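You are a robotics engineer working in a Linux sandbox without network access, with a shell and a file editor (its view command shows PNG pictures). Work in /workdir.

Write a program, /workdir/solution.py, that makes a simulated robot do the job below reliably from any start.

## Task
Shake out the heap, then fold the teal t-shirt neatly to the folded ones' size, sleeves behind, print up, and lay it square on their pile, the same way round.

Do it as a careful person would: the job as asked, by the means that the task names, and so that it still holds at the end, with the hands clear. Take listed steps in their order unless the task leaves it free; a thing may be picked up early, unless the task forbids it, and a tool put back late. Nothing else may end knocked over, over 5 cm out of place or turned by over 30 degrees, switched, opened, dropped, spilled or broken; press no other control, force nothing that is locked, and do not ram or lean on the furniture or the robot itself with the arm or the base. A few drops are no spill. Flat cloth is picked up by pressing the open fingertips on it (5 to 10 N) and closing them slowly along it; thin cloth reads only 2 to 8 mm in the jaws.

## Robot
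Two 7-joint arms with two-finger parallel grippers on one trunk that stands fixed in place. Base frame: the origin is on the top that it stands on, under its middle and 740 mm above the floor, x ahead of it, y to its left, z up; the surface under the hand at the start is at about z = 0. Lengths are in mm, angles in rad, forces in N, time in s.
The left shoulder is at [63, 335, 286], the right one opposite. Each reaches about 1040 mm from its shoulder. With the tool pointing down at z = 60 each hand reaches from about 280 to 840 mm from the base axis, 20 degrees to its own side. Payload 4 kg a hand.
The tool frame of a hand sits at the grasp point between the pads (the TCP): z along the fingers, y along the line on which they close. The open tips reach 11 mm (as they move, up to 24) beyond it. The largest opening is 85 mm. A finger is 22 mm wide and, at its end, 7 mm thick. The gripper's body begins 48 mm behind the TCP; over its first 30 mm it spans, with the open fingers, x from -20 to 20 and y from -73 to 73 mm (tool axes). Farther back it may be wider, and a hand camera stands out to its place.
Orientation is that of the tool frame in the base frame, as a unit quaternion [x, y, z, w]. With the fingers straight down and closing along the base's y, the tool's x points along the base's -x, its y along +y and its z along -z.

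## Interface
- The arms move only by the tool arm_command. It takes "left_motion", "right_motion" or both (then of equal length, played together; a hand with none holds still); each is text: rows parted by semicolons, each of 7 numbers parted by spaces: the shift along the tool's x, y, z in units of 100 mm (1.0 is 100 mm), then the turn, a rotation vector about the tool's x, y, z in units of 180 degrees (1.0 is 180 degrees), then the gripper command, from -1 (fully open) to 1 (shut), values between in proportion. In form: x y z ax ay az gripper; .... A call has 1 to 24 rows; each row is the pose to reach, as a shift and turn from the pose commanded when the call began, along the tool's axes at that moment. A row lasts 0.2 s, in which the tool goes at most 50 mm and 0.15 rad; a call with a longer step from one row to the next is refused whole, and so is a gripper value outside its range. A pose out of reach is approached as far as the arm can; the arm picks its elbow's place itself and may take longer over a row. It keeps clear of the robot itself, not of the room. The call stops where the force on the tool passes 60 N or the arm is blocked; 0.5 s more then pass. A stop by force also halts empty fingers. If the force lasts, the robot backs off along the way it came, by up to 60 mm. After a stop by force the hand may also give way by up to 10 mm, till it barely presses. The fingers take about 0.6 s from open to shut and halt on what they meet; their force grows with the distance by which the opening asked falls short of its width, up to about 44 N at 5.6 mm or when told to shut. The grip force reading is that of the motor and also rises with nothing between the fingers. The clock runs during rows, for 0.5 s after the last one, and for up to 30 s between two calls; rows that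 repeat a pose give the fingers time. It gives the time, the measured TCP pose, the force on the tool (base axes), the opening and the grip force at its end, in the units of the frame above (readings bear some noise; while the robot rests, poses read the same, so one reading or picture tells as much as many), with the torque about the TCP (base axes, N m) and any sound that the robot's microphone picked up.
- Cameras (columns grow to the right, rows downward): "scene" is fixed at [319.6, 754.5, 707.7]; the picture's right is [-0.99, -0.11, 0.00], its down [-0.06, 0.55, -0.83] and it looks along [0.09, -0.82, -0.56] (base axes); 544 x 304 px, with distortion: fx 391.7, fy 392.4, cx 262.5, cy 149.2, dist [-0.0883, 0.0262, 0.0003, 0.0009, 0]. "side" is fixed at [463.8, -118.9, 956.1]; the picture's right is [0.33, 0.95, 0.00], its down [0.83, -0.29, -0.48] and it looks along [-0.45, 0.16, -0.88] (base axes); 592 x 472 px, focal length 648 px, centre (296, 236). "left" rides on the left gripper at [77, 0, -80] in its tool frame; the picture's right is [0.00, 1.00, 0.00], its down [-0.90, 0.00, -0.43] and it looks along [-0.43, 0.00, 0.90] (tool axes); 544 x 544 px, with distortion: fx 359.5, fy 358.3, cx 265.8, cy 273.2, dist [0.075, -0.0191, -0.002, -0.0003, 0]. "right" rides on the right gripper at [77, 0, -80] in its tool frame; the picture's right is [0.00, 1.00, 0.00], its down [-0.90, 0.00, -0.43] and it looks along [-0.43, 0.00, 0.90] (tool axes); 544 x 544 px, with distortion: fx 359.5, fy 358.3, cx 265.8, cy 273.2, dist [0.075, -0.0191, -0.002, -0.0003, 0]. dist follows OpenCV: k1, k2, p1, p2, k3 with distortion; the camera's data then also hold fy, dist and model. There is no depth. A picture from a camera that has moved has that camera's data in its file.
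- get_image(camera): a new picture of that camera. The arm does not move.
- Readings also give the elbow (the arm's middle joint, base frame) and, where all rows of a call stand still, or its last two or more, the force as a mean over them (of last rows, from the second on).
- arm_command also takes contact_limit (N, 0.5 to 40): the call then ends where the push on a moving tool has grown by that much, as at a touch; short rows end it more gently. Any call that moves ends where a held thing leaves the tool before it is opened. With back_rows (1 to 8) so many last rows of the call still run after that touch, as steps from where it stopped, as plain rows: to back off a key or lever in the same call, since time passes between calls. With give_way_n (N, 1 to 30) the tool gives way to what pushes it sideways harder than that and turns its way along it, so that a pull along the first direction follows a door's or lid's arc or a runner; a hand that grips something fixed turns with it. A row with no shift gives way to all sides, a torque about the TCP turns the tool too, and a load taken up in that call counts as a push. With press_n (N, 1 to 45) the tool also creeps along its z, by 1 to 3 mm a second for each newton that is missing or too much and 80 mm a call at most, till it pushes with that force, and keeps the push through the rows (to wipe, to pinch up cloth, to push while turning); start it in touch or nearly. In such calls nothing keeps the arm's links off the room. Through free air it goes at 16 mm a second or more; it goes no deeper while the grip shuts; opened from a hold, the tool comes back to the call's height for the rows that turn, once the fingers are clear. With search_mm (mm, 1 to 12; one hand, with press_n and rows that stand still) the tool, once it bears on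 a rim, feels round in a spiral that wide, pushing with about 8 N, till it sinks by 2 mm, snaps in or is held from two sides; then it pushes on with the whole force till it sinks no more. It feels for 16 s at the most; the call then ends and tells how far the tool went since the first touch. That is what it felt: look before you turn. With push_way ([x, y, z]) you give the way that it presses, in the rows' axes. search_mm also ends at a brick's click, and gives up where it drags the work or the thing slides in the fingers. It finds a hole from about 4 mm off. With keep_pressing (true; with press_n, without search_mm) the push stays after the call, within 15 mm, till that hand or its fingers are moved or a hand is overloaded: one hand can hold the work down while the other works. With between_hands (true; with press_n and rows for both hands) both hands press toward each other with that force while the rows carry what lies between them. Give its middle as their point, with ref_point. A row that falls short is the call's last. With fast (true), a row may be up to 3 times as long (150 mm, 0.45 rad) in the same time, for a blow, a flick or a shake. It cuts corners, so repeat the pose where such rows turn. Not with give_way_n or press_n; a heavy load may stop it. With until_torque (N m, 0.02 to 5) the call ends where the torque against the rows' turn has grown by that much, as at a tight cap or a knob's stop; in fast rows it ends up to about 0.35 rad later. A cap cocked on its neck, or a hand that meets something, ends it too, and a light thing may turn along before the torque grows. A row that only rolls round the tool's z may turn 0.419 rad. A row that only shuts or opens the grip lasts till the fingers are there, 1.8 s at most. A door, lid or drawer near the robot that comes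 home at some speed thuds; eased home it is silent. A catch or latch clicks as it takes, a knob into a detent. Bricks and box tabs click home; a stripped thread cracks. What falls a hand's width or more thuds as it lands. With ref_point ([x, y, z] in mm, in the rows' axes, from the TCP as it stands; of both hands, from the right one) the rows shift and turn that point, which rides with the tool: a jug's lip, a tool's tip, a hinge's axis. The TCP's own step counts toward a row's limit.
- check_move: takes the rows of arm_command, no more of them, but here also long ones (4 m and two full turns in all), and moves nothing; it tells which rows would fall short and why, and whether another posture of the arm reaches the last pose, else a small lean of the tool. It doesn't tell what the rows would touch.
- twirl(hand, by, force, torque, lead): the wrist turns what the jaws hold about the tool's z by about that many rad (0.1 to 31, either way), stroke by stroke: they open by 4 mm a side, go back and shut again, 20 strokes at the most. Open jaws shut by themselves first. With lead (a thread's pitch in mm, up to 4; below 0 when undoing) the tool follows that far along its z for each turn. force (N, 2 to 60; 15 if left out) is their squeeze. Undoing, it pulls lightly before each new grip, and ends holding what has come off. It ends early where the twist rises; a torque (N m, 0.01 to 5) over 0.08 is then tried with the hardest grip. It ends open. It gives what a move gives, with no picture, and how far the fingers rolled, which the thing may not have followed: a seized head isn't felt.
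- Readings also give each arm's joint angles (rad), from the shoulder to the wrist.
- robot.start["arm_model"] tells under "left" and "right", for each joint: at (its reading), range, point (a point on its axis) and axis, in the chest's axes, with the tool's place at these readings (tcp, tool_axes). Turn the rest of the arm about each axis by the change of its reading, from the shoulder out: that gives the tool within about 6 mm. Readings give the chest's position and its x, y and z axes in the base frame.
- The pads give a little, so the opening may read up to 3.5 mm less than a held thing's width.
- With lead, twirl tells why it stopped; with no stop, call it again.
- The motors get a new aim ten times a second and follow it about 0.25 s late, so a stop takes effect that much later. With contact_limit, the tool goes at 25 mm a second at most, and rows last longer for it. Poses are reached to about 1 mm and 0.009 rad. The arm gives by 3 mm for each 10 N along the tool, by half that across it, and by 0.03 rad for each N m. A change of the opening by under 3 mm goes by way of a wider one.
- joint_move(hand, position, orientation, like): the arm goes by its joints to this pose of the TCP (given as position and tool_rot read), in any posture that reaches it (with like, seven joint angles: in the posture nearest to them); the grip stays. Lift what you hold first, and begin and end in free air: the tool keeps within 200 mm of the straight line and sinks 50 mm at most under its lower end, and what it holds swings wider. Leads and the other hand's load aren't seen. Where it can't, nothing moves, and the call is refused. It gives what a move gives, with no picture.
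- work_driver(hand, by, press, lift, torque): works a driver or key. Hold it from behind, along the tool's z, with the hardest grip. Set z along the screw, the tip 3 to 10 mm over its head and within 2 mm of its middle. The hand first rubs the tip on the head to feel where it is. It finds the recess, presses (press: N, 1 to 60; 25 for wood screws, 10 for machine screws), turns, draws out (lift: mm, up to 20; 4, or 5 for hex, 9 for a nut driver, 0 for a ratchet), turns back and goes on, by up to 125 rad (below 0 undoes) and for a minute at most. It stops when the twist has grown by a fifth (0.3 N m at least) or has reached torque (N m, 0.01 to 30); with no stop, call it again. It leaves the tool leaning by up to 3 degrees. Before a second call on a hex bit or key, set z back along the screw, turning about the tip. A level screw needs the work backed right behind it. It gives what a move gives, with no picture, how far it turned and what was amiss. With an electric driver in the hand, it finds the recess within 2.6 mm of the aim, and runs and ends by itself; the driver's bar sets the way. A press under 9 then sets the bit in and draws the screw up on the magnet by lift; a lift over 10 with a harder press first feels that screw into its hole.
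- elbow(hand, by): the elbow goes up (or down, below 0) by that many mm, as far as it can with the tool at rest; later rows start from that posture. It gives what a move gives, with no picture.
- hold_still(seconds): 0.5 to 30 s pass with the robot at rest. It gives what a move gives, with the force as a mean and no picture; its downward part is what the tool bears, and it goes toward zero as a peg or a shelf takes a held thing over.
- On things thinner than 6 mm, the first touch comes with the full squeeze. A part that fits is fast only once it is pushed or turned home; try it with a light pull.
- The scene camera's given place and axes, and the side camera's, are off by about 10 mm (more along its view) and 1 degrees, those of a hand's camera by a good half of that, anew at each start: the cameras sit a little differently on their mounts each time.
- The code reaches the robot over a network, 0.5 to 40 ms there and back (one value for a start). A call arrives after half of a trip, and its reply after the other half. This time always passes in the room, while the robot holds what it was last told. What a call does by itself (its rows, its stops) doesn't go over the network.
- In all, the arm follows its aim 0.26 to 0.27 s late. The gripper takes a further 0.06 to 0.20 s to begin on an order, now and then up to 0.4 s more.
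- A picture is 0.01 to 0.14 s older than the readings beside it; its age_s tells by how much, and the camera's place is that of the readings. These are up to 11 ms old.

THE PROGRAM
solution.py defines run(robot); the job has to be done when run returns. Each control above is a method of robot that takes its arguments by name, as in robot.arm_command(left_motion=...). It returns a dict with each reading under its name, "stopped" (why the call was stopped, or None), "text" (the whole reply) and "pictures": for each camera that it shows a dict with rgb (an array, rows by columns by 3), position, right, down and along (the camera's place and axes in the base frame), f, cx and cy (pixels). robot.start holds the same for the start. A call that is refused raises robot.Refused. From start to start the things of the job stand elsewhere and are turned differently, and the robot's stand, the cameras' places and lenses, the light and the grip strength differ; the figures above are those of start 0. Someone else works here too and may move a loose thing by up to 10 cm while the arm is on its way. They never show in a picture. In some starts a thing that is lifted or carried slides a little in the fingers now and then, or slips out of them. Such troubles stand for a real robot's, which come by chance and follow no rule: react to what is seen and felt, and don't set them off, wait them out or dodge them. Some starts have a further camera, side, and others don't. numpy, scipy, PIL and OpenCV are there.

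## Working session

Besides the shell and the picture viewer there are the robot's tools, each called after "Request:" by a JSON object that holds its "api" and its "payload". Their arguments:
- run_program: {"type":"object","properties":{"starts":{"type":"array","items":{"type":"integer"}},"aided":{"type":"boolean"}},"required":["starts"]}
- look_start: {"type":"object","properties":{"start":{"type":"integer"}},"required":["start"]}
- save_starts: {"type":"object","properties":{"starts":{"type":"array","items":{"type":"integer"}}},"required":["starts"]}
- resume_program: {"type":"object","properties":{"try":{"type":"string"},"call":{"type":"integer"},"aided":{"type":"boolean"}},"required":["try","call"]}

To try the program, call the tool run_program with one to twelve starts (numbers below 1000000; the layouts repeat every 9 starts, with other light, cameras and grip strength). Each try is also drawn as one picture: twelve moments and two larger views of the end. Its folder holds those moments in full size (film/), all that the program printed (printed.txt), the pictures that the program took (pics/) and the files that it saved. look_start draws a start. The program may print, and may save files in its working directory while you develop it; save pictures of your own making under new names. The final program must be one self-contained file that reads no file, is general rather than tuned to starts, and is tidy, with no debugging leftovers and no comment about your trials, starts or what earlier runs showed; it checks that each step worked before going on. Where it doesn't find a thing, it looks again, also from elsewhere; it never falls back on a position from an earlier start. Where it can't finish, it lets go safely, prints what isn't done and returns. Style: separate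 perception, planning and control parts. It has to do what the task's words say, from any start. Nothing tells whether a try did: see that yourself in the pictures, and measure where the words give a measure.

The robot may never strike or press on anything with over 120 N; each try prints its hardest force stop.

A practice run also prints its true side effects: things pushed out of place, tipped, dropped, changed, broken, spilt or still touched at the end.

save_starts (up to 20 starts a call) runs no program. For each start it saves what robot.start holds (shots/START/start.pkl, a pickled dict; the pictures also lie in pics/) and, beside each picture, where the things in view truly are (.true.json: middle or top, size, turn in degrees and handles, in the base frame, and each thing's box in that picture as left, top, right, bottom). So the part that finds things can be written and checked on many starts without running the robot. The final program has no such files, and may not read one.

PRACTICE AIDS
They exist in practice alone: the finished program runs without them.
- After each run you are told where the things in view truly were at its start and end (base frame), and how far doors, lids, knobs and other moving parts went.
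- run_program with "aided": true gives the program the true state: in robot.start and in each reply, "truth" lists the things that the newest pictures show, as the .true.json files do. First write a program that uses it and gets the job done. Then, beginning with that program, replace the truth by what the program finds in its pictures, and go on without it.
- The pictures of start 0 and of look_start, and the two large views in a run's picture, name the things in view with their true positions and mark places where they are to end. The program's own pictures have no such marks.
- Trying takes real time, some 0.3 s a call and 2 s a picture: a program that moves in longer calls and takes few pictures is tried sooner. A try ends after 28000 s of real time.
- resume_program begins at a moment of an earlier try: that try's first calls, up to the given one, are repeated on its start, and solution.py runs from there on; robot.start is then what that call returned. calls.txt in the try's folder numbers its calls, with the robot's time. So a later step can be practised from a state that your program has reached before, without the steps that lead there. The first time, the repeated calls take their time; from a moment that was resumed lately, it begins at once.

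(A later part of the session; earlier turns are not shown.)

View /workdir/view/a.png

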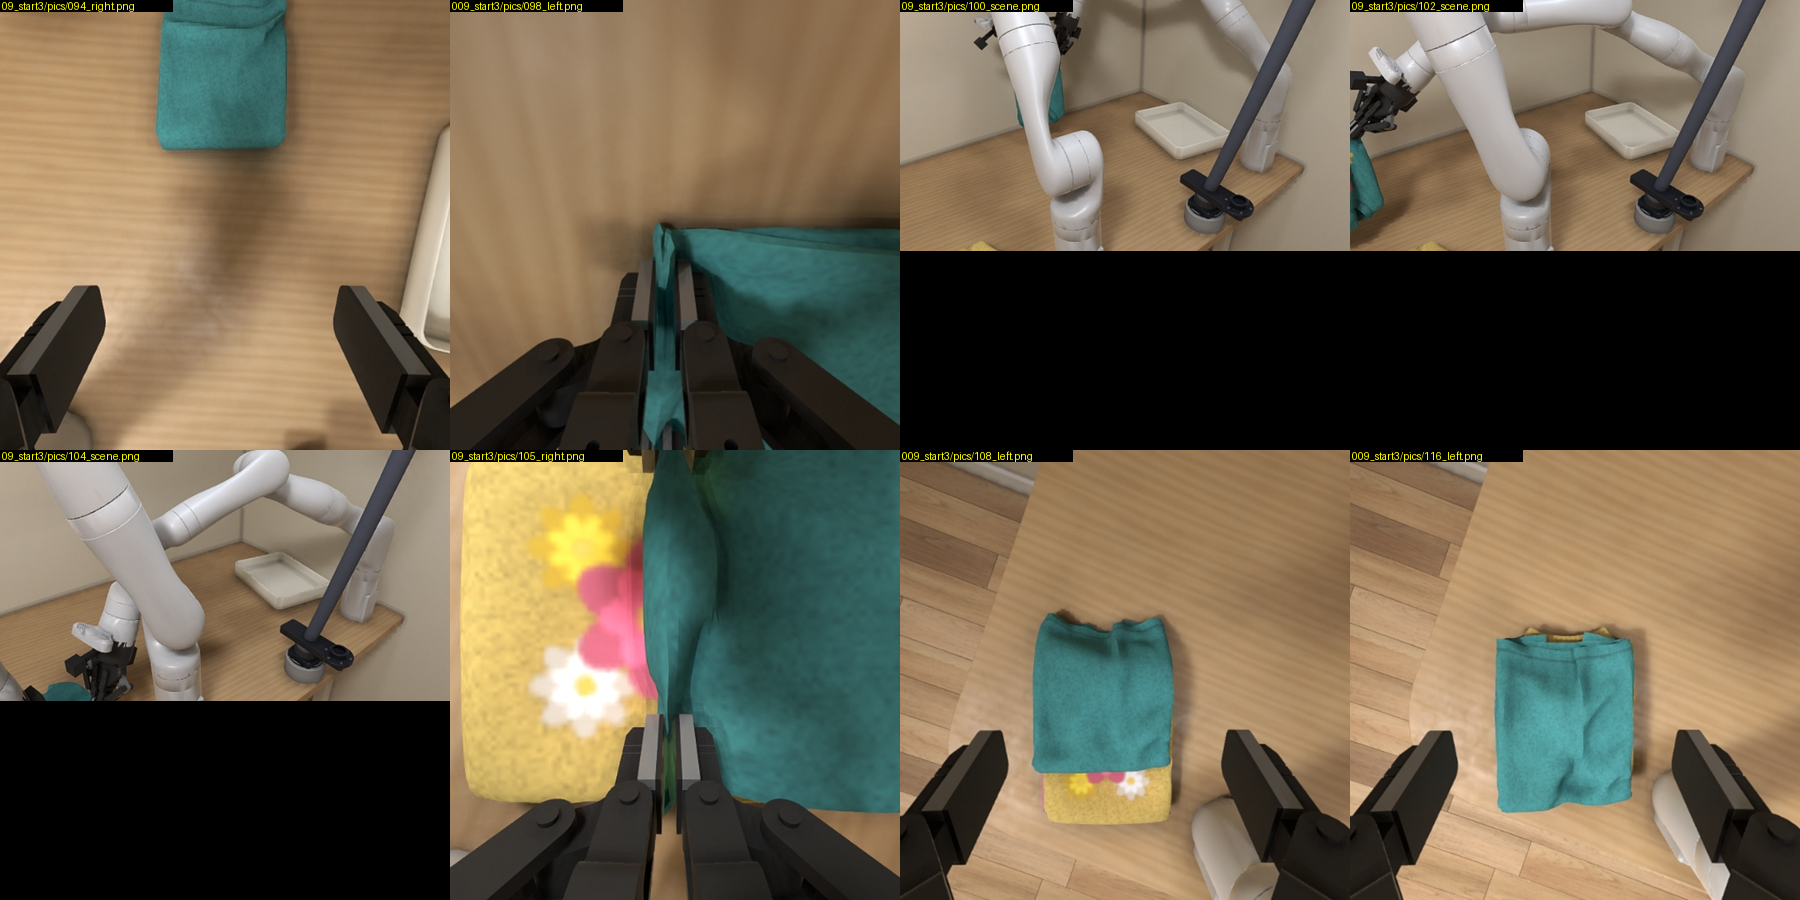

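```bash
cd /workdir && ls -la && cat tools/lib0.py
```

```text
total 52
drwxr-xr-x  8 agent agent  4096 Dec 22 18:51 .
drwxr-xr-x 22 root  root   4096 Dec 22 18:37 ..
-rw-r--r--  1 agent agent  2079 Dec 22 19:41 exp1.py
drwxr-xr-x  2 agent agent  4096 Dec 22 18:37 pics
drwxr-xr-x 14 agent agent  4096 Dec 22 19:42 runs
drwxr-xr-x 11 agent agent  4096 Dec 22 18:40 shots
-rw-r--r--  1 agent agent 10215 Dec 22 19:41 solution.py
drwxr-xr-x  3 agent agent  4096 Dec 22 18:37 start0
drwxr-xr-x  2 agent agent  4096 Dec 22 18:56 tools
drwxr-xr-x  2 agent agent  4096 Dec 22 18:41 view
import numpy as np, cv2, pickle, time
T0=time.time()
def print(*a,sep=' '):
    open('log.txt','a').write('%4d '%(time.time()-T0)+sep.join(str(np.round(v,1)) if isinstance(v,(np.ndarray,float)) else str(v) for v in a)+'\n')
from scipy.spatial.transform import Rotation as Rot, Slerp
HANDS=('left','right')
R0=np.diag([-1.,1.,-1.])
def ori(yaw=0,lean=0,side=0):
    """yaw about z; lean>0: fingers point along the yawed +x; side>0: fingers point to yawed +y (degrees)"""
    return (Rot.from_euler('z',yaw,degrees=True)*Rot.from_euler('x',side,degrees=True)*Rot.from_euler('y',-lean,degrees=True)).as_matrix()@R0
def gcmd(w): return float(np.clip(1-2*w/85,-1,1))
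MODEL={'left': {'at': [0.57666, 0.46094, 0.98943, 1.41319, -0.3831, 1.46939, -2.73999], 'range': [[-3.05433, 3.05433], [-2.19911, 2.19911], [-3.05433, 3.05433], [0.03491, 2.53073], [-3.05433, 3.05433], [-2.04204, 2.04204], [-3.05433, 3.05433]], 'point': [[60.0, 330.0, -128.3], [62.9, 334.5, 0.0], [144.9, 288.8, 188.5], [225.4, 232.3, 374.5], [418.4, 307.8, 351.1], [515.4, 348.8, 340.5], [515.6, 348.7, 173.0]], 'axis': [[0.0, 0.0, -1.0], [0.5453, 0.8383, 0.0], [0.3729, -0.2426, 0.8956], [-0.3279, 0.8685, 0.3717], [0.9158, 0.3889, -0.1007], [-0.3909, 0.9204, -0.0001], [0.0005, 0.0001, -1.0]], 'slides': [False, False, False, False, False, False, False], 'tcp': [515.6, 348.7, 31.0], 'tool_axes': [[-1.0, 0.0, -0.0005], [0.0, 1.0, 0.0001], [0.0005, 0.0001, -1.0]]}, 'right': {'at': [0.25779, 0.14224, -0.41626, 1.54549, 0.0576, 1.46555, 2.4651], 'range': [[-3.05433, 3.05433], [-2.19911, 2.19911], [-3.05433, 3.05433], [0.03491, 2.53073], [-3.05433, 3.05433], [-2.04204, 2.04204], [-3.05433, 3.05433]], 'point': [[60.0, -330.0, -128.3], [61.4, -335.2, 0.0], [91.8, -333.8, 208.3], [116.7, -321.2, 416.9], [274.4, -186.4, 395.5], [356.4, -120.4, 384.4], [356.4, -120.2, 217.0]], 'axis': [[0.0, 0.0, 1.0], [-0.2549, 0.967, 0.0], [-0.137, -0.0361, -0.9899], [-0.6202, 0.7824, 0.0573], [-0.7756, -0.6225, 0.1045], [-0.6259, 0.7799, 0.0001], [-0.0004, -0.0004, 1.0]], 'slides': [False, False, False, False, False, False, False], 'tcp': [356.5, -120.1, 74.9], 'tool_axes': [[-1.0, 0.0003, -0.0004], [0.0003, 1.0, 0.0004], [0.0004, 0.0004, -1.0]]}}
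class Bot:
    def __init__(s,robot):
        s.r=robot; s.last=robot.start
        s.g={h:(1.0 if robot.start[h+'_gripper_width']<12 and robot.start[h+'_grip_force']>5 else gcmd(robot.start[h+'_gripper_width'])) for h in HANDS}
    def pos(s,h): return np.array(s.last[h+'_position'],float)
    def rot(s,h): return Rot.from_quat(s.last[h+'_tool_rot']).as_matrix()
    def rows(s,h,seq):
        p0,Q=s.pos(h),s.rot(h); out=[]
        for p,R,g in seq:
            d=Q.T@(np.array(p)-p0)/100; a=Rot.from_matrix(Q.T@R).as_rotvec()/np.pi
            out.append(' '.join('%.5f'%v for v in [*d,*a,g]))
        return '; '.join(out)
    def play(s,seqs,**kw):
        n=len(next(iter(seqs.values())))
        for i in range(0,n,24):
            a={h+'_motion':s.rows(h,q[i:i+24]) for h,q in seqs.items()}
            s.last=s.r.arm_command(**a,**kw)
            for h,q in seqs.items(): s.g[h]=q[i:i+24][-1][2]
            if s.last['stopped']:
                print('STOP',s.last['stopped']); break
        return s.last
    def path(s,ways,step=45,turn=0.135):
        """ways: {hand:[(p,R,g)...]} equal counts; None keeps"""
        cur={h:(s.pos(h),s.rot(h),s.g[h]) for h in ways}; seqs={h:[] for h in ways}
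        for k in range(len(next(iter(ways.values())))):
            tg={};n=1
            for h in ways:
                w=list(ways[h][k])+[None]*3
                p=cur[h][0] if w[0] is None else np.array(w[0],float); R=cur[h][1] if w[1] is None else w[1]; g=cur[h][2] if w[2] is None else w[2]
                tg[h]=(p,R,g)
                n=max(n,int(np.ceil(np.linalg.norm(p-cur[h][0])/step)),int(np.ceil(Rot.from_matrix(cur[h][1].T@R).magnitude()/turn)))
            for h in ways:
                v=Rot.from_matrix(cur[h][1].T@tg[h][1]).as_rotvec()
                for i in range(1,n+1):
                    t=i/n; seqs[h].append((cur[h][0]+(tg[h][0]-cur[h][0])*t,cur[h][1]@Rot.from_rotvec(v*t).as_matrix(),tg[h][2]))
            cur=tg
        return seqs
    def go(s,step=45,turn=0.135,kw={},**ways):
        ways={h:(w if isinstance(w,list) else [w]) for h,w in ways.items()}
        return s.play(s.path(ways,step,turn),**kw)
    def check(s,h,p,R):
        return s.r.check_move(**{h+'_motion':s.rows(h,[(p,R,s.g[h])])})
    def pic(s,c):
        r=s.r.get_image(camera=c); return r['pictures'][c]
    def show(s,tag=''):
        l=s.last
        print(tag,'t',l['clock'],*[(h,l[h+'_position'],'w',l[h+'_gripper_width'],'F',l[h+'_wrist_force'],'q',l[h+'_joint angles'],'el',l[h+'_elbow']) for h in HANDS],sep=' ')
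    def shirt(s):
        for t in s.last.get('truth',[]):
            if t['name'].startswith('teal'): return t
    def brief(s,tag,h):
        l=s.last; print(tag,'t',l['clock'],h,l[h+'_position'],'w',l[h+'_gripper_width'],'gf',l[h+'_grip_force'],'F',l[h+'_wrist_force'],'el',l[h+'_elbow'],'stop',l['stopped'])
    def truth(s,tag=''):
        t=s.shirt()
        if t: print(tag,'TRUTH own',t['own_corners'],'neck',t['neck'],'open',t['lies_open'],'top',t['top_z'],'c',t['centre'])
        return t
    def pinch(s,hs,w0=40,n=7,hold=3,steps=5):
        seqs={h:[(s.pos(h),s.rot(h),gcmd(w0))]*hold+[(s.pos(h),s.rot(h),gcmd(w0*(1-(i+1)/steps))) for i in range(steps)] for h in hs}
        s.play(seqs,press_n=n)
        for h in hs: s.brief('pinch',h)
    def shake(s,hs,amp=(0,0,60),n=3):
        seqs={}
        for h in hs:
            p,R=s.pos(h),s.rot(h); seqs[h]=[(p-np.array(amp)*k,R,1.0) for _ in range(n) for k in (1,0)]+[(p,R,1.0)]
        s.play(seqs,fast=True)
    def fk(s,h,q):
        m=MODEL[h]; R=np.eye(3); t=np.array([0,0,285.6]); pts=[];ax=[]
        for i in range(7):
            p=R@np.array(m['point'][i])+t; a=R@np.array(m['axis'][i]); a/=np.linalg.norm(a); pts.append(p); ax.append(a)
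            D=cv2.Rodrigues(a*(q[i]-m['at'][i]))[0]; R=D@R; t=D@(t-p)+p
        return R@np.array(m['tcp'])+t, R@np.array(m['tool_axes']).T, np.array(pts), np.array(ax)
    def ik(s,h,q,p,Rt,n=60):
        q=np.array(q,float); lim=np.array(MODEL[h]['range'])
        for _ in range(n):
            tp,R,pts,ax=s.fk(h,q); e=np.r_[(p-tp)/300,Rot.from_matrix(Rt@R.T).as_rotvec()]
            if np.abs(e).max()<1e-3: break
            J=np.vstack([np.cross(ax,tp-pts).T/300,ax.T]); dq=J.T@np.linalg.solve(J@J.T+1e-3*np.eye(6),e)
            q=np.clip(q+dq*min(1,.2/np.abs(dq).max()),lim[:,0],lim[:,1])
        return q
    def jm(s,h,p,R,sw=0.0):
        p=np.array(p,float); w=p-309.5*R[:,2]; sg=1 if h=='right' else -1
        d=np.arctan2(w[1]+330*sg,w[0]-60)
        q=s.ik(h,[sg*d+sw,.4,sw,1.6,0,1.1,0],p,R)
        s.last=s.r.joint_move(hand=h,position=[float(v) for v in p],orientation=[float(v) for v in Rot.from_matrix(R).as_quat()],like=[float(v) for v in q])
        if s.last['stopped']: print('STOP',s.last['stopped'])

    def err(s,tag,**t):
        for h,p in t.items():
            e=np.linalg.norm(s.pos(h)-p)
            if e>5: print('MISS',tag,h,e)
def yawfor(u,mid=-180):
    a=np.degrees(np.arctan2(u[1],u[0]))+90
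    return (a-mid+90)%180-90+mid
STD=('clock','left_','right_','chest')
def extras(r): return ' | '.join(l for l in r['text'].split('\n') if not l.startswith(STD) and 'allow a turn' not in l)
def pinch2(b,hs,w0=30,n=6,hold=3,steps=5):
    seqs={}
    for h in hs:
        p,R=b.pos(h),b.rot(h)
        seqs[h]=[(p+R[:,0]*.3*(i%2),R,gcmd(w0*min(1,max(0,1-(i+1-hold)/steps)))) for i in range(hold+steps+2)]
    r=b.play(seqs,press_n=n); print(extras(r))
    for h in hs: b.brief('pinch',h)
def arc(p0,p1,hgt,zend,n=8,z0=26):
    p0=np.array(p0[:2],float);p1=np.array(p1[:2],float); out=[]
    for a in np.linspace(0,np.pi,n+1)[1:]:
        t=(1-np.cos(a))/2; out.append(np.r_[p0+(p1-p0)*t,z0+hgt*np.sin(a)+(zend-z0)*t])
    return out
def tilt(yaw,toward,L):
    """wrist displaced toward compass direction `toward` by lean L"""
    a=np.radians(toward); return Rot.from_rotvec(np.radians(L)*np.array([-np.sin(a),np.cos(a),0])).as_matrix()@ori(yaw)
```

```bash
cd /workdir && cat tools/kin.py tools/cam.py tools/mont.py tools/res.sh; cat exp1.py; ls runs* 2>/dev/null | head -50
```

```text
import numpy as np, pickle
from scipy.spatial.transform import Rotation as Rot
M=pickle.load(open('/workdir/shots/0/start.pkl','rb'))['arm_model']
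def fk(h,q):
    m=M[h]; R=np.eye(3); t=np.array([0,0,285.6]); pts=[];ax=[]
    for i in range(7):
        p=R@np.array(m['point'][i])+t; a=R@np.array(m['axis'][i]); a/=np.linalg.norm(a); pts.append(p); ax.append(a)
        D=Rot.from_rotvec(a*(q[i]-m['at'][i])).as_matrix(); R=D@R; t=D@(t-p)+p
    return R@np.array(m['tcp'])+t, R@np.array(m['tool_axes']).T, np.array(pts), np.array(ax)
def ik(h,q,p,Rt,n=40):
    q=np.array(q,float); lim=np.array(M[h]['range'])
    for _ in range(n):
        tp,R,pts,ax=fk(h,q); e=np.r_[(p-tp)/300,Rot.from_matrix(Rt@R.T).as_rotvec()]
        if np.abs(e).max()<1e-3: break
        J=np.vstack([np.cross(ax,tp-pts).T/300,ax.T]); dq=J.T@np.linalg.solve(J@J.T+1e-3*np.eye(6),e)
        q=np.clip(q+dq*min(1,.2/np.abs(dq).max()),lim[:,0],lim[:,1])
    return q,np.linalg.norm(e[:3])*300,np.linalg.norm(e[3:])
def follow(h,q,p1,R1):
    p0,R0,_,_=fk(h,q); v=Rot.from_matrix(R0.T@R1).as_rotvec(); p1=np.array(p1,float)
    for t in np.linspace(0,1,12)[1:]:
        q,ep,er=ik(h,q,p0+(p1-p0)*t,R0@Rot.from_rotvec(v*t).as_matrix())
    return q,ep,er
import numpy as np, cv2, json
from PIL import Image
def load(png):
    d=json.load(open(png[:-4]+'.json')); d['rgb']=np.array(Image.open(png).convert('RGB'))
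    for k in ('position','right','down','along'): d[k]=np.array(d[k],float)
    return d
def proj(c,P):
    P=np.asarray(P,float); d=P-c['position']
    z=d@c['along']; x=d@c['right']/z; y=d@c['down']/z
    k=list(c.get('dist',[0]*5)); r2=x*x+y*y; f=1+k[0]*r2+k[1]*r2**2+k[4]*r2**3
    xd=x*f+2*k[2]*x*y+k[3]*(r2+2*x*x); yd=y*f+k[2]*(r2+2*y*y)+2*k[3]*x*y
    uv=np.stack([c['f']*xd+c['cx'],c.get('fy',c['f'])*yd+c['cy']],-1)
    uv[(z<1)|(r2>2)]=-1e4
    return uv
def ray(c,uv):
    K=np.array([[c['f'],0,c['cx']],[0,c.get('fy',c['f']),c['cy']],[0,0,1]])
    n=cv2.undistortPoints(np.array(uv,float).reshape(-1,1,2),K,np.array(c.get('dist',[0]*5),float)).reshape(-1,2)
    return n[:,:1]*c['right']+n[:,1:]*c['down']+c['along']
def plane(c,uv,z=0,ax=2):
    r=ray(c,uv); return c['position']+r*((z-c['position'][ax])/r[:,ax])[:,None]
def ortho(c,x0=-100,x1=800,y0=-550,y1=850,z=0,res=2,grid=100):
    xs=np.arange(x1,x0,-res); ys=np.arange(y1,y0,-res)
    X,Y=np.meshgrid(xs,ys,indexing='ij'); uv=proj(c,np.stack([X,Y,np.full_like(X,z,dtype=float)],-1).reshape(-1,3)).reshape(*X.shape,2).astype(np.float32)
    o=cv2.remap(c['rgb'],uv[...,0],uv[...,1],cv2.INTER_LINEAR)
    if grid:
        for x in range(-1000,1000,grid):
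            r=int((x1-x)/res); 
            if 0<=r<o.shape[0]: o[r,::4]=(255,255,255); cv2.putText(o,str(x),(2,r-2),0,.35,(0,255,0))
        for y in range(-1000,1000,grid):
            q=int((y1-y)/res)
            if 0<=q<o.shape[1]: o[::4,q]=(255,255,255); cv2.putText(o,str(y),(q+2,o.shape[0]-4),0,.35,(0,255,0))
    return o
import sys
from PIL import Image, ImageDraw
def mont(files,out,cols,w=None,labels=None):
    ims=[Image.open(f).convert('RGB') if isinstance(f,str) else Image.fromarray(f) for f in files]
    if w: ims=[i.resize((w,int(i.height*w/i.width)),Image.LANCZOS) for i in ims]
    W=max(i.width for i in ims);H=max(i.height for i in ims)
    rows=(len(ims)+cols-1)//cols
    M=Image.new('RGB',(W*cols,H*rows))
    for k,i in enumerate(ims):
        d=ImageDraw.Draw(i)
        lab=labels[k] if labels else (files[k][-28:] if isinstance(files[k],str) else str(k))
        d.rectangle((0,0,6*len(lab)+4,11),fill=(0,0,0)); d.text((2,0),lab,fill=(255,255,0))
        M.paste(i,((k%cols)*W,(k//cols)*H))
    M.save(out)
if __name__=='__main__':
    mont(sys.argv[4:],sys.argv[1],int(sys.argv[2]),int(sys.argv[3]) or None)
#!/bin/bash
# usage: res.sh N [cols] [width] : log + montage for last N runs
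cd /workdir; date; F=""
for R in $(ls -d runs/* | tail -${1:-1}); do echo "== $R"; [ -f $R/log.txt ] && cut -c1-${CUT:-230} $R/log.txt | tail -${TAIL:-40}; F="$F $(ls $R/pics/*.png | grep -v /000_ | tail -${NP:-100})"; done
python3 tools/mont.py view/a.png ${2:-5} ${3:-380} $F
def run(robot):
    b=Bot(robot); Z=np.array([0,0,1.])
    GL,GR=np.array([486,174.]),np.array([486,42.])
    b.go(right=[((400,0,250),ori(-140,-10),gcmd(40)),((*GR,120),tilt(-90,-90,25)),((*GR,40),)],left=[((450,350,200),ori(-130),gcmd(40)),((*GL,120),tilt(-90,90,8)),((*GL,44),)]); b.err('at',right=[*GR,40],left=[*GL,44]); b.show()
    pinch2(b,HANDS,40,7,4); b.pic('left')
    b.go(right=[((GR[0]+50,GR[1],130),),((GR[0]+120,GR[1],240),),((GR[0]+100,GR[1]+40,300),)],left=[((GL[0]+50,GL[1],130),),((GL[0]+120,GL[1],240),),((GL[0]+100,GL[1]+40,300),)],step=35); b.truth('up'); b.pic('scene')
    a=np.radians(20); n=np.array([np.cos(a),np.sin(a),0]); u=np.array([-n[1],n[0],0]); C=np.array([128,533,0.]); D=90
    at=lambda t,s,z: C+n*t+u*66*s+Z*z
    def both(L,**k): b.go(right=[(at(t,-1,z),tilt(-70,d,l)) for t,z,d,l in L],left=[(at(t,1,z),tilt(-70,110,8)) for t,z,d,l in L],**k); t,z,_,_=L[-1]; b.err('both',right=at(t,-1,z),left=at(t,1,z))
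    both([(114+D+15,290,-105,52)],step=35); b.show('over'); b.pic('scene'); b.truth('over')
    both([(114+D+15,240,-105,52),(D-20,125,-90,35),(D-104,82,-75,28)],step=25); b.show('laid'); b.truth('laid'); b.pic('scene'); b.pic('right')
    pl,pr=b.pos('left'),b.pos('right')
    b.go(left=[(pl+Z,None,gcmd(30)),(pl+2*Z,),(pl+3*Z,),(pl+80*Z,),((240,540,300),ori(-100,10))],right=[(pr+Z,None,gcmd(30)),(pr+2*Z,),(pr+3*Z,),(pr+80*Z+20*n,),((300,150,250),ori(-120))])
    b.go(left=((190,540,330),ori(-160,-25),-1),right=((350,-50,250),)); b.pic('left'); t=b.truth('half on'); print(t['corners'])
    cs=np.array(t['corners']); e=cs[np.argsort(cs@n)[:2]].mean(0); e[2]=0; G=e+n*8
    b.go(left=[(G+Z*170,tilt(-70,110,15),gcmd(36)),(G+Z*80,)]); pinch2(b,['left'],36,6,4)
    E=C-n*106; p=b.pos('left')
    b.go(left=[(p+Z*14,),(E+Z*(p[2]+14),),(E+Z*(p[2]+6),)],step=15); b.err('drag',left=E+Z*(p[2]+6)); b.truth('dragged')
    p=b.pos('left'); b.go(left=[(p+Z,None,gcmd(36)),(p+2*Z,),(p+3*Z,),(p+80*Z,),((240,540,300),ori(-100,10))])
    b.go(left=((140,540,330),ori(-160,-25),-1)); b.pic('left'); t=b.truth('end'); print(t['corners'])
002_start0
003_start0
004_start0
004_start3
005_start0
005_start2
005_start3
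005_start5
006_start3
007_start3
008_start3
009_start3
```

```bash
cd /workdir && ls runs/009_start3 runs/009_start3/pics runs/009_start3/film; cat shots/3/pics/*.true.json | head -120; ls shots/3 shots/3/pics
```

```text
runs/009_start3:
calls.txt
film
film.png
log.txt
pics
printed.txt
solution.py

runs/009_start3/film:
00_131s.png
01_144s.png
02_153s.png
03_153s.png
04_164s.png
05_167s.png
06_171s.png
07_176s.png
08_187s.png
09_187s.png
10_200s.png
11_207s.png

runs/009_start3/pics:
094_right.json
094_right.png
098_left.json
098_left.png
100_scene.json
100_scene.png
102_scene.json
102_scene.png
104_scene.json
104_scene.png
105_right.json
105_right.png
108_left.json
108_left.png
116_left.json
116_left.png
{"time_s": 0.0, "things": [{"name": "teal t-shirt", "centre": [186.0, 28.0, 32.0], "corners": [[86.0, -43.0, 4.0], [135.0, -73.0, 4.0], [303.0, 76.0, 8.0], [230.0, 126.0, 2.0]], "top_z": 111.0, "own_corners": [[190.0, -51.0, 1.0], [181.0, 21.0, 1.0], [284.0, 77.0, 1.0], [109.0, -27.0, 1.0]], "lies_open": 0.2, "neck": [208.0, 112.0, 5.0]}, {"name": "shirt basket", "centre": [342.0, -280.0, 25.0], "size": [300.0, 230.0, 50.0], "yaw": 168.0, "tilt": 0, "foot_top_z": [0.0, 50.0]}]}{"time_s": 0.0, "things": [{"name": "teal t-shirt", "centre": [186.0, 28.0, 32.0], "corners": [[86.0, -43.0, 4.0], [135.0, -73.0, 4.0], [303.0, 76.0, 8.0], [230.0, 126.0, 2.0]], "top_z": 111.0, "own_corners": [[190.0, -51.0, 1.0], [181.0, 21.0, 1.0], [284.0, 77.0, 1.0], [109.0, -27.0, 1.0]], "lies_open": 0.2, "neck": [208.0, 112.0, 5.0], "box": [539, -13, 552, -1]}, {"name": "shirt basket", "centre": [342.0, -280.0, 25.0], "size": [300.0, 230.0, 50.0], "yaw": 168.0, "tilt": 0, "foot_top_z": [0.0, 50.0], "box": [-21, -14, 237, 275]}]}{"time_s": 0.0, "things": [{"name": "teal t-shirt", "centre":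 [186.0, 28.0, 32.0], "corners": [[86.0, -43.0, 4.0], [135.0, -73.0, 4.0], [303.0, 76.0, 8.0], [230.0, 126.0, 2.0]], "top_z": 111.0, "own_corners": [[190.0, -51.0, 1.0], [181.0, 21.0, 1.0], [284.0, 77.0, 1.0], [109.0, -27.0, 1.0]], "lies_open": 0.2, "neck": [208.0, 112.0, 5.0], "box": [250, 187, 350, 250]}, {"name": "shirt basket", "centre": [342.0, -280.0, 25.0], "size": [300.0, 230.0, 50.0], "yaw": 168.0, "tilt": 0, "foot_top_z": [0.0, 50.0], "box": [284, 124, 399, 194]}]}{"time_s": 0.0, "things": [{"name": "teal t-shirt", "centre": [186.0, 28.0, 32.0], "corners": [[86.0, -43.0, 4.0], [135.0, -73.0, 4.0], [303.0, 76.0, 8.0], [230.0, 126.0, 2.0]], "top_z": 111.0, "own_corners": [[190.0, -51.0, 1.0], [181.0, 21.0, 1.0], [284.0, 77.0, 1.0], [109.0, -27.0, 1.0]], "lies_open": 0.2, "neck": [208.0, 112.0, 5.0], "box": [266, 315, 396, 470]}, {"name": "shirt basket", "centre": [342.0, -280.0, 25.0], "size": [300.0, 230.0, 50.0], "yaw": 168.0, "tilt": 0, "foot_top_z": [0.0, 50.0], "box": [442, 205, 592, 431]}]}shots/3:
pics
start.pkl

shots/3/pics:
000_left.json
000_left.png
000_left.true.json
000_right.json
000_right.png
000_right.true.json
000_scene.json
000_scene.png
000_scene.true.json
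000_side.json
000_side.png
000_side.true.json
```

View /workdir/start0/pics/000_scene.png

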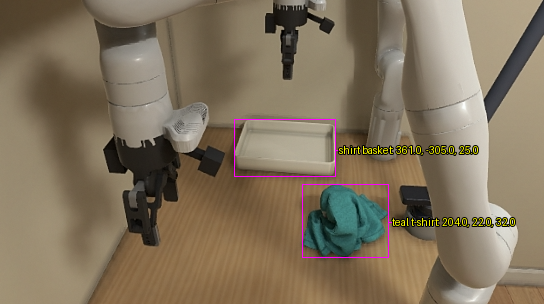

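```bash
cd /workdir && ls runs/00[3-8]*/pics/*.png | grep -v /000_ | tr '\n' ' '; python3 tools/mont.py view/a.png 3 544 runs/009_start3/pics/116_left.png runs/009_start3/pics/108_left.png $(ls runs/006_start3/pics/*right.png | tail -2) $(ls runs/007_start3/pics/*right.png | tail -1)  $(ls runs/008_start3/pics/*right.png | tail -1)
```

```text
runs/003_start0/pics/002_right.png runs/003_start0/pics/007_scene.png runs/003_start0/pics/009_scene.png runs/003_start0/pics/010_side.png runs/003_start0/pics/012_left.png runs/003_start0/pics/014_left.png runs/004_start0/pics/004_left.png runs/004_start0/pics/008_left.png runs/004_start0/pics/010_right.png runs/004_start0/pics/013_right.png runs/004_start0/pics/015_right.png runs/004_start3/pics/004_left.png runs/004_start3/pics/008_left.png runs/004_start3/pics/010_right.png runs/004_start3/pics/013_right.png runs/004_start3/pics/015_right.png runs/005_start0/pics/013_right.png runs/005_start0/pics/016_right.png runs/005_start0/pics/026_scene.png runs/005_start0/pics/027_left.png runs/005_start0/pics/035_right.png runs/005_start2/pics/013_right.png runs/005_start2/pics/016_right.png runs/005_start2/pics/023_scene.png runs/005_start2/pics/024_left.png runs/005_start2/pics/031_right.png runs/005_start3/pics/013_right.png runs/005_start3/pics/016_right.png runs/005_start3/pics/027_scene.png runs/005_start3/pics/028_left.png runs/005_start3/pics/036_right.png runs/005_start5/pics/013_right.png runs/005_start5/pics/016_right.png runs/005_start5/pics/026_scene.png runs/005_start5/pics/027_left.png runs/005_start5/pics/034_right.png runs/006_start3/pics/037_right.png runs/006_start3/pics/038_right.png runs/006_start3/pics/040_left.png runs/006_start3/pics/044_left.png runs/006_start3/pics/045_right.png runs/006_start3/pics/048_scene.png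 runs/006_start3/pics/055_right.png runs/006_start3/pics/057_right.png runs/006_start3/pics/059_right.png runs/007_start3/pics/062_right.png runs/007_start3/pics/068_right.png runs/007_start3/pics/071_right.png runs/007_start3/pics/076_right.png runs/007_start3/pics/080_right.png runs/007_start3/pics/084_right.png runs/007_start3/pics/087_scene.png runs/007_start3/pics/091_right.png runs/008_start3/pics/081_right.png runs/008_start3/pics/086_right.png runs/008_start3/pics/088_scene.png runs/008_start3/pics/092_right.png runs/008_start3/pics/098_left.png runs/008_start3/pics/100_right.png runs/008_start3/pics/101_scene.png runs/008_start3/pics/104_scene.png runs/008_start3/pics/106_left.png runs/008_start3/pics/109_left.png 
```

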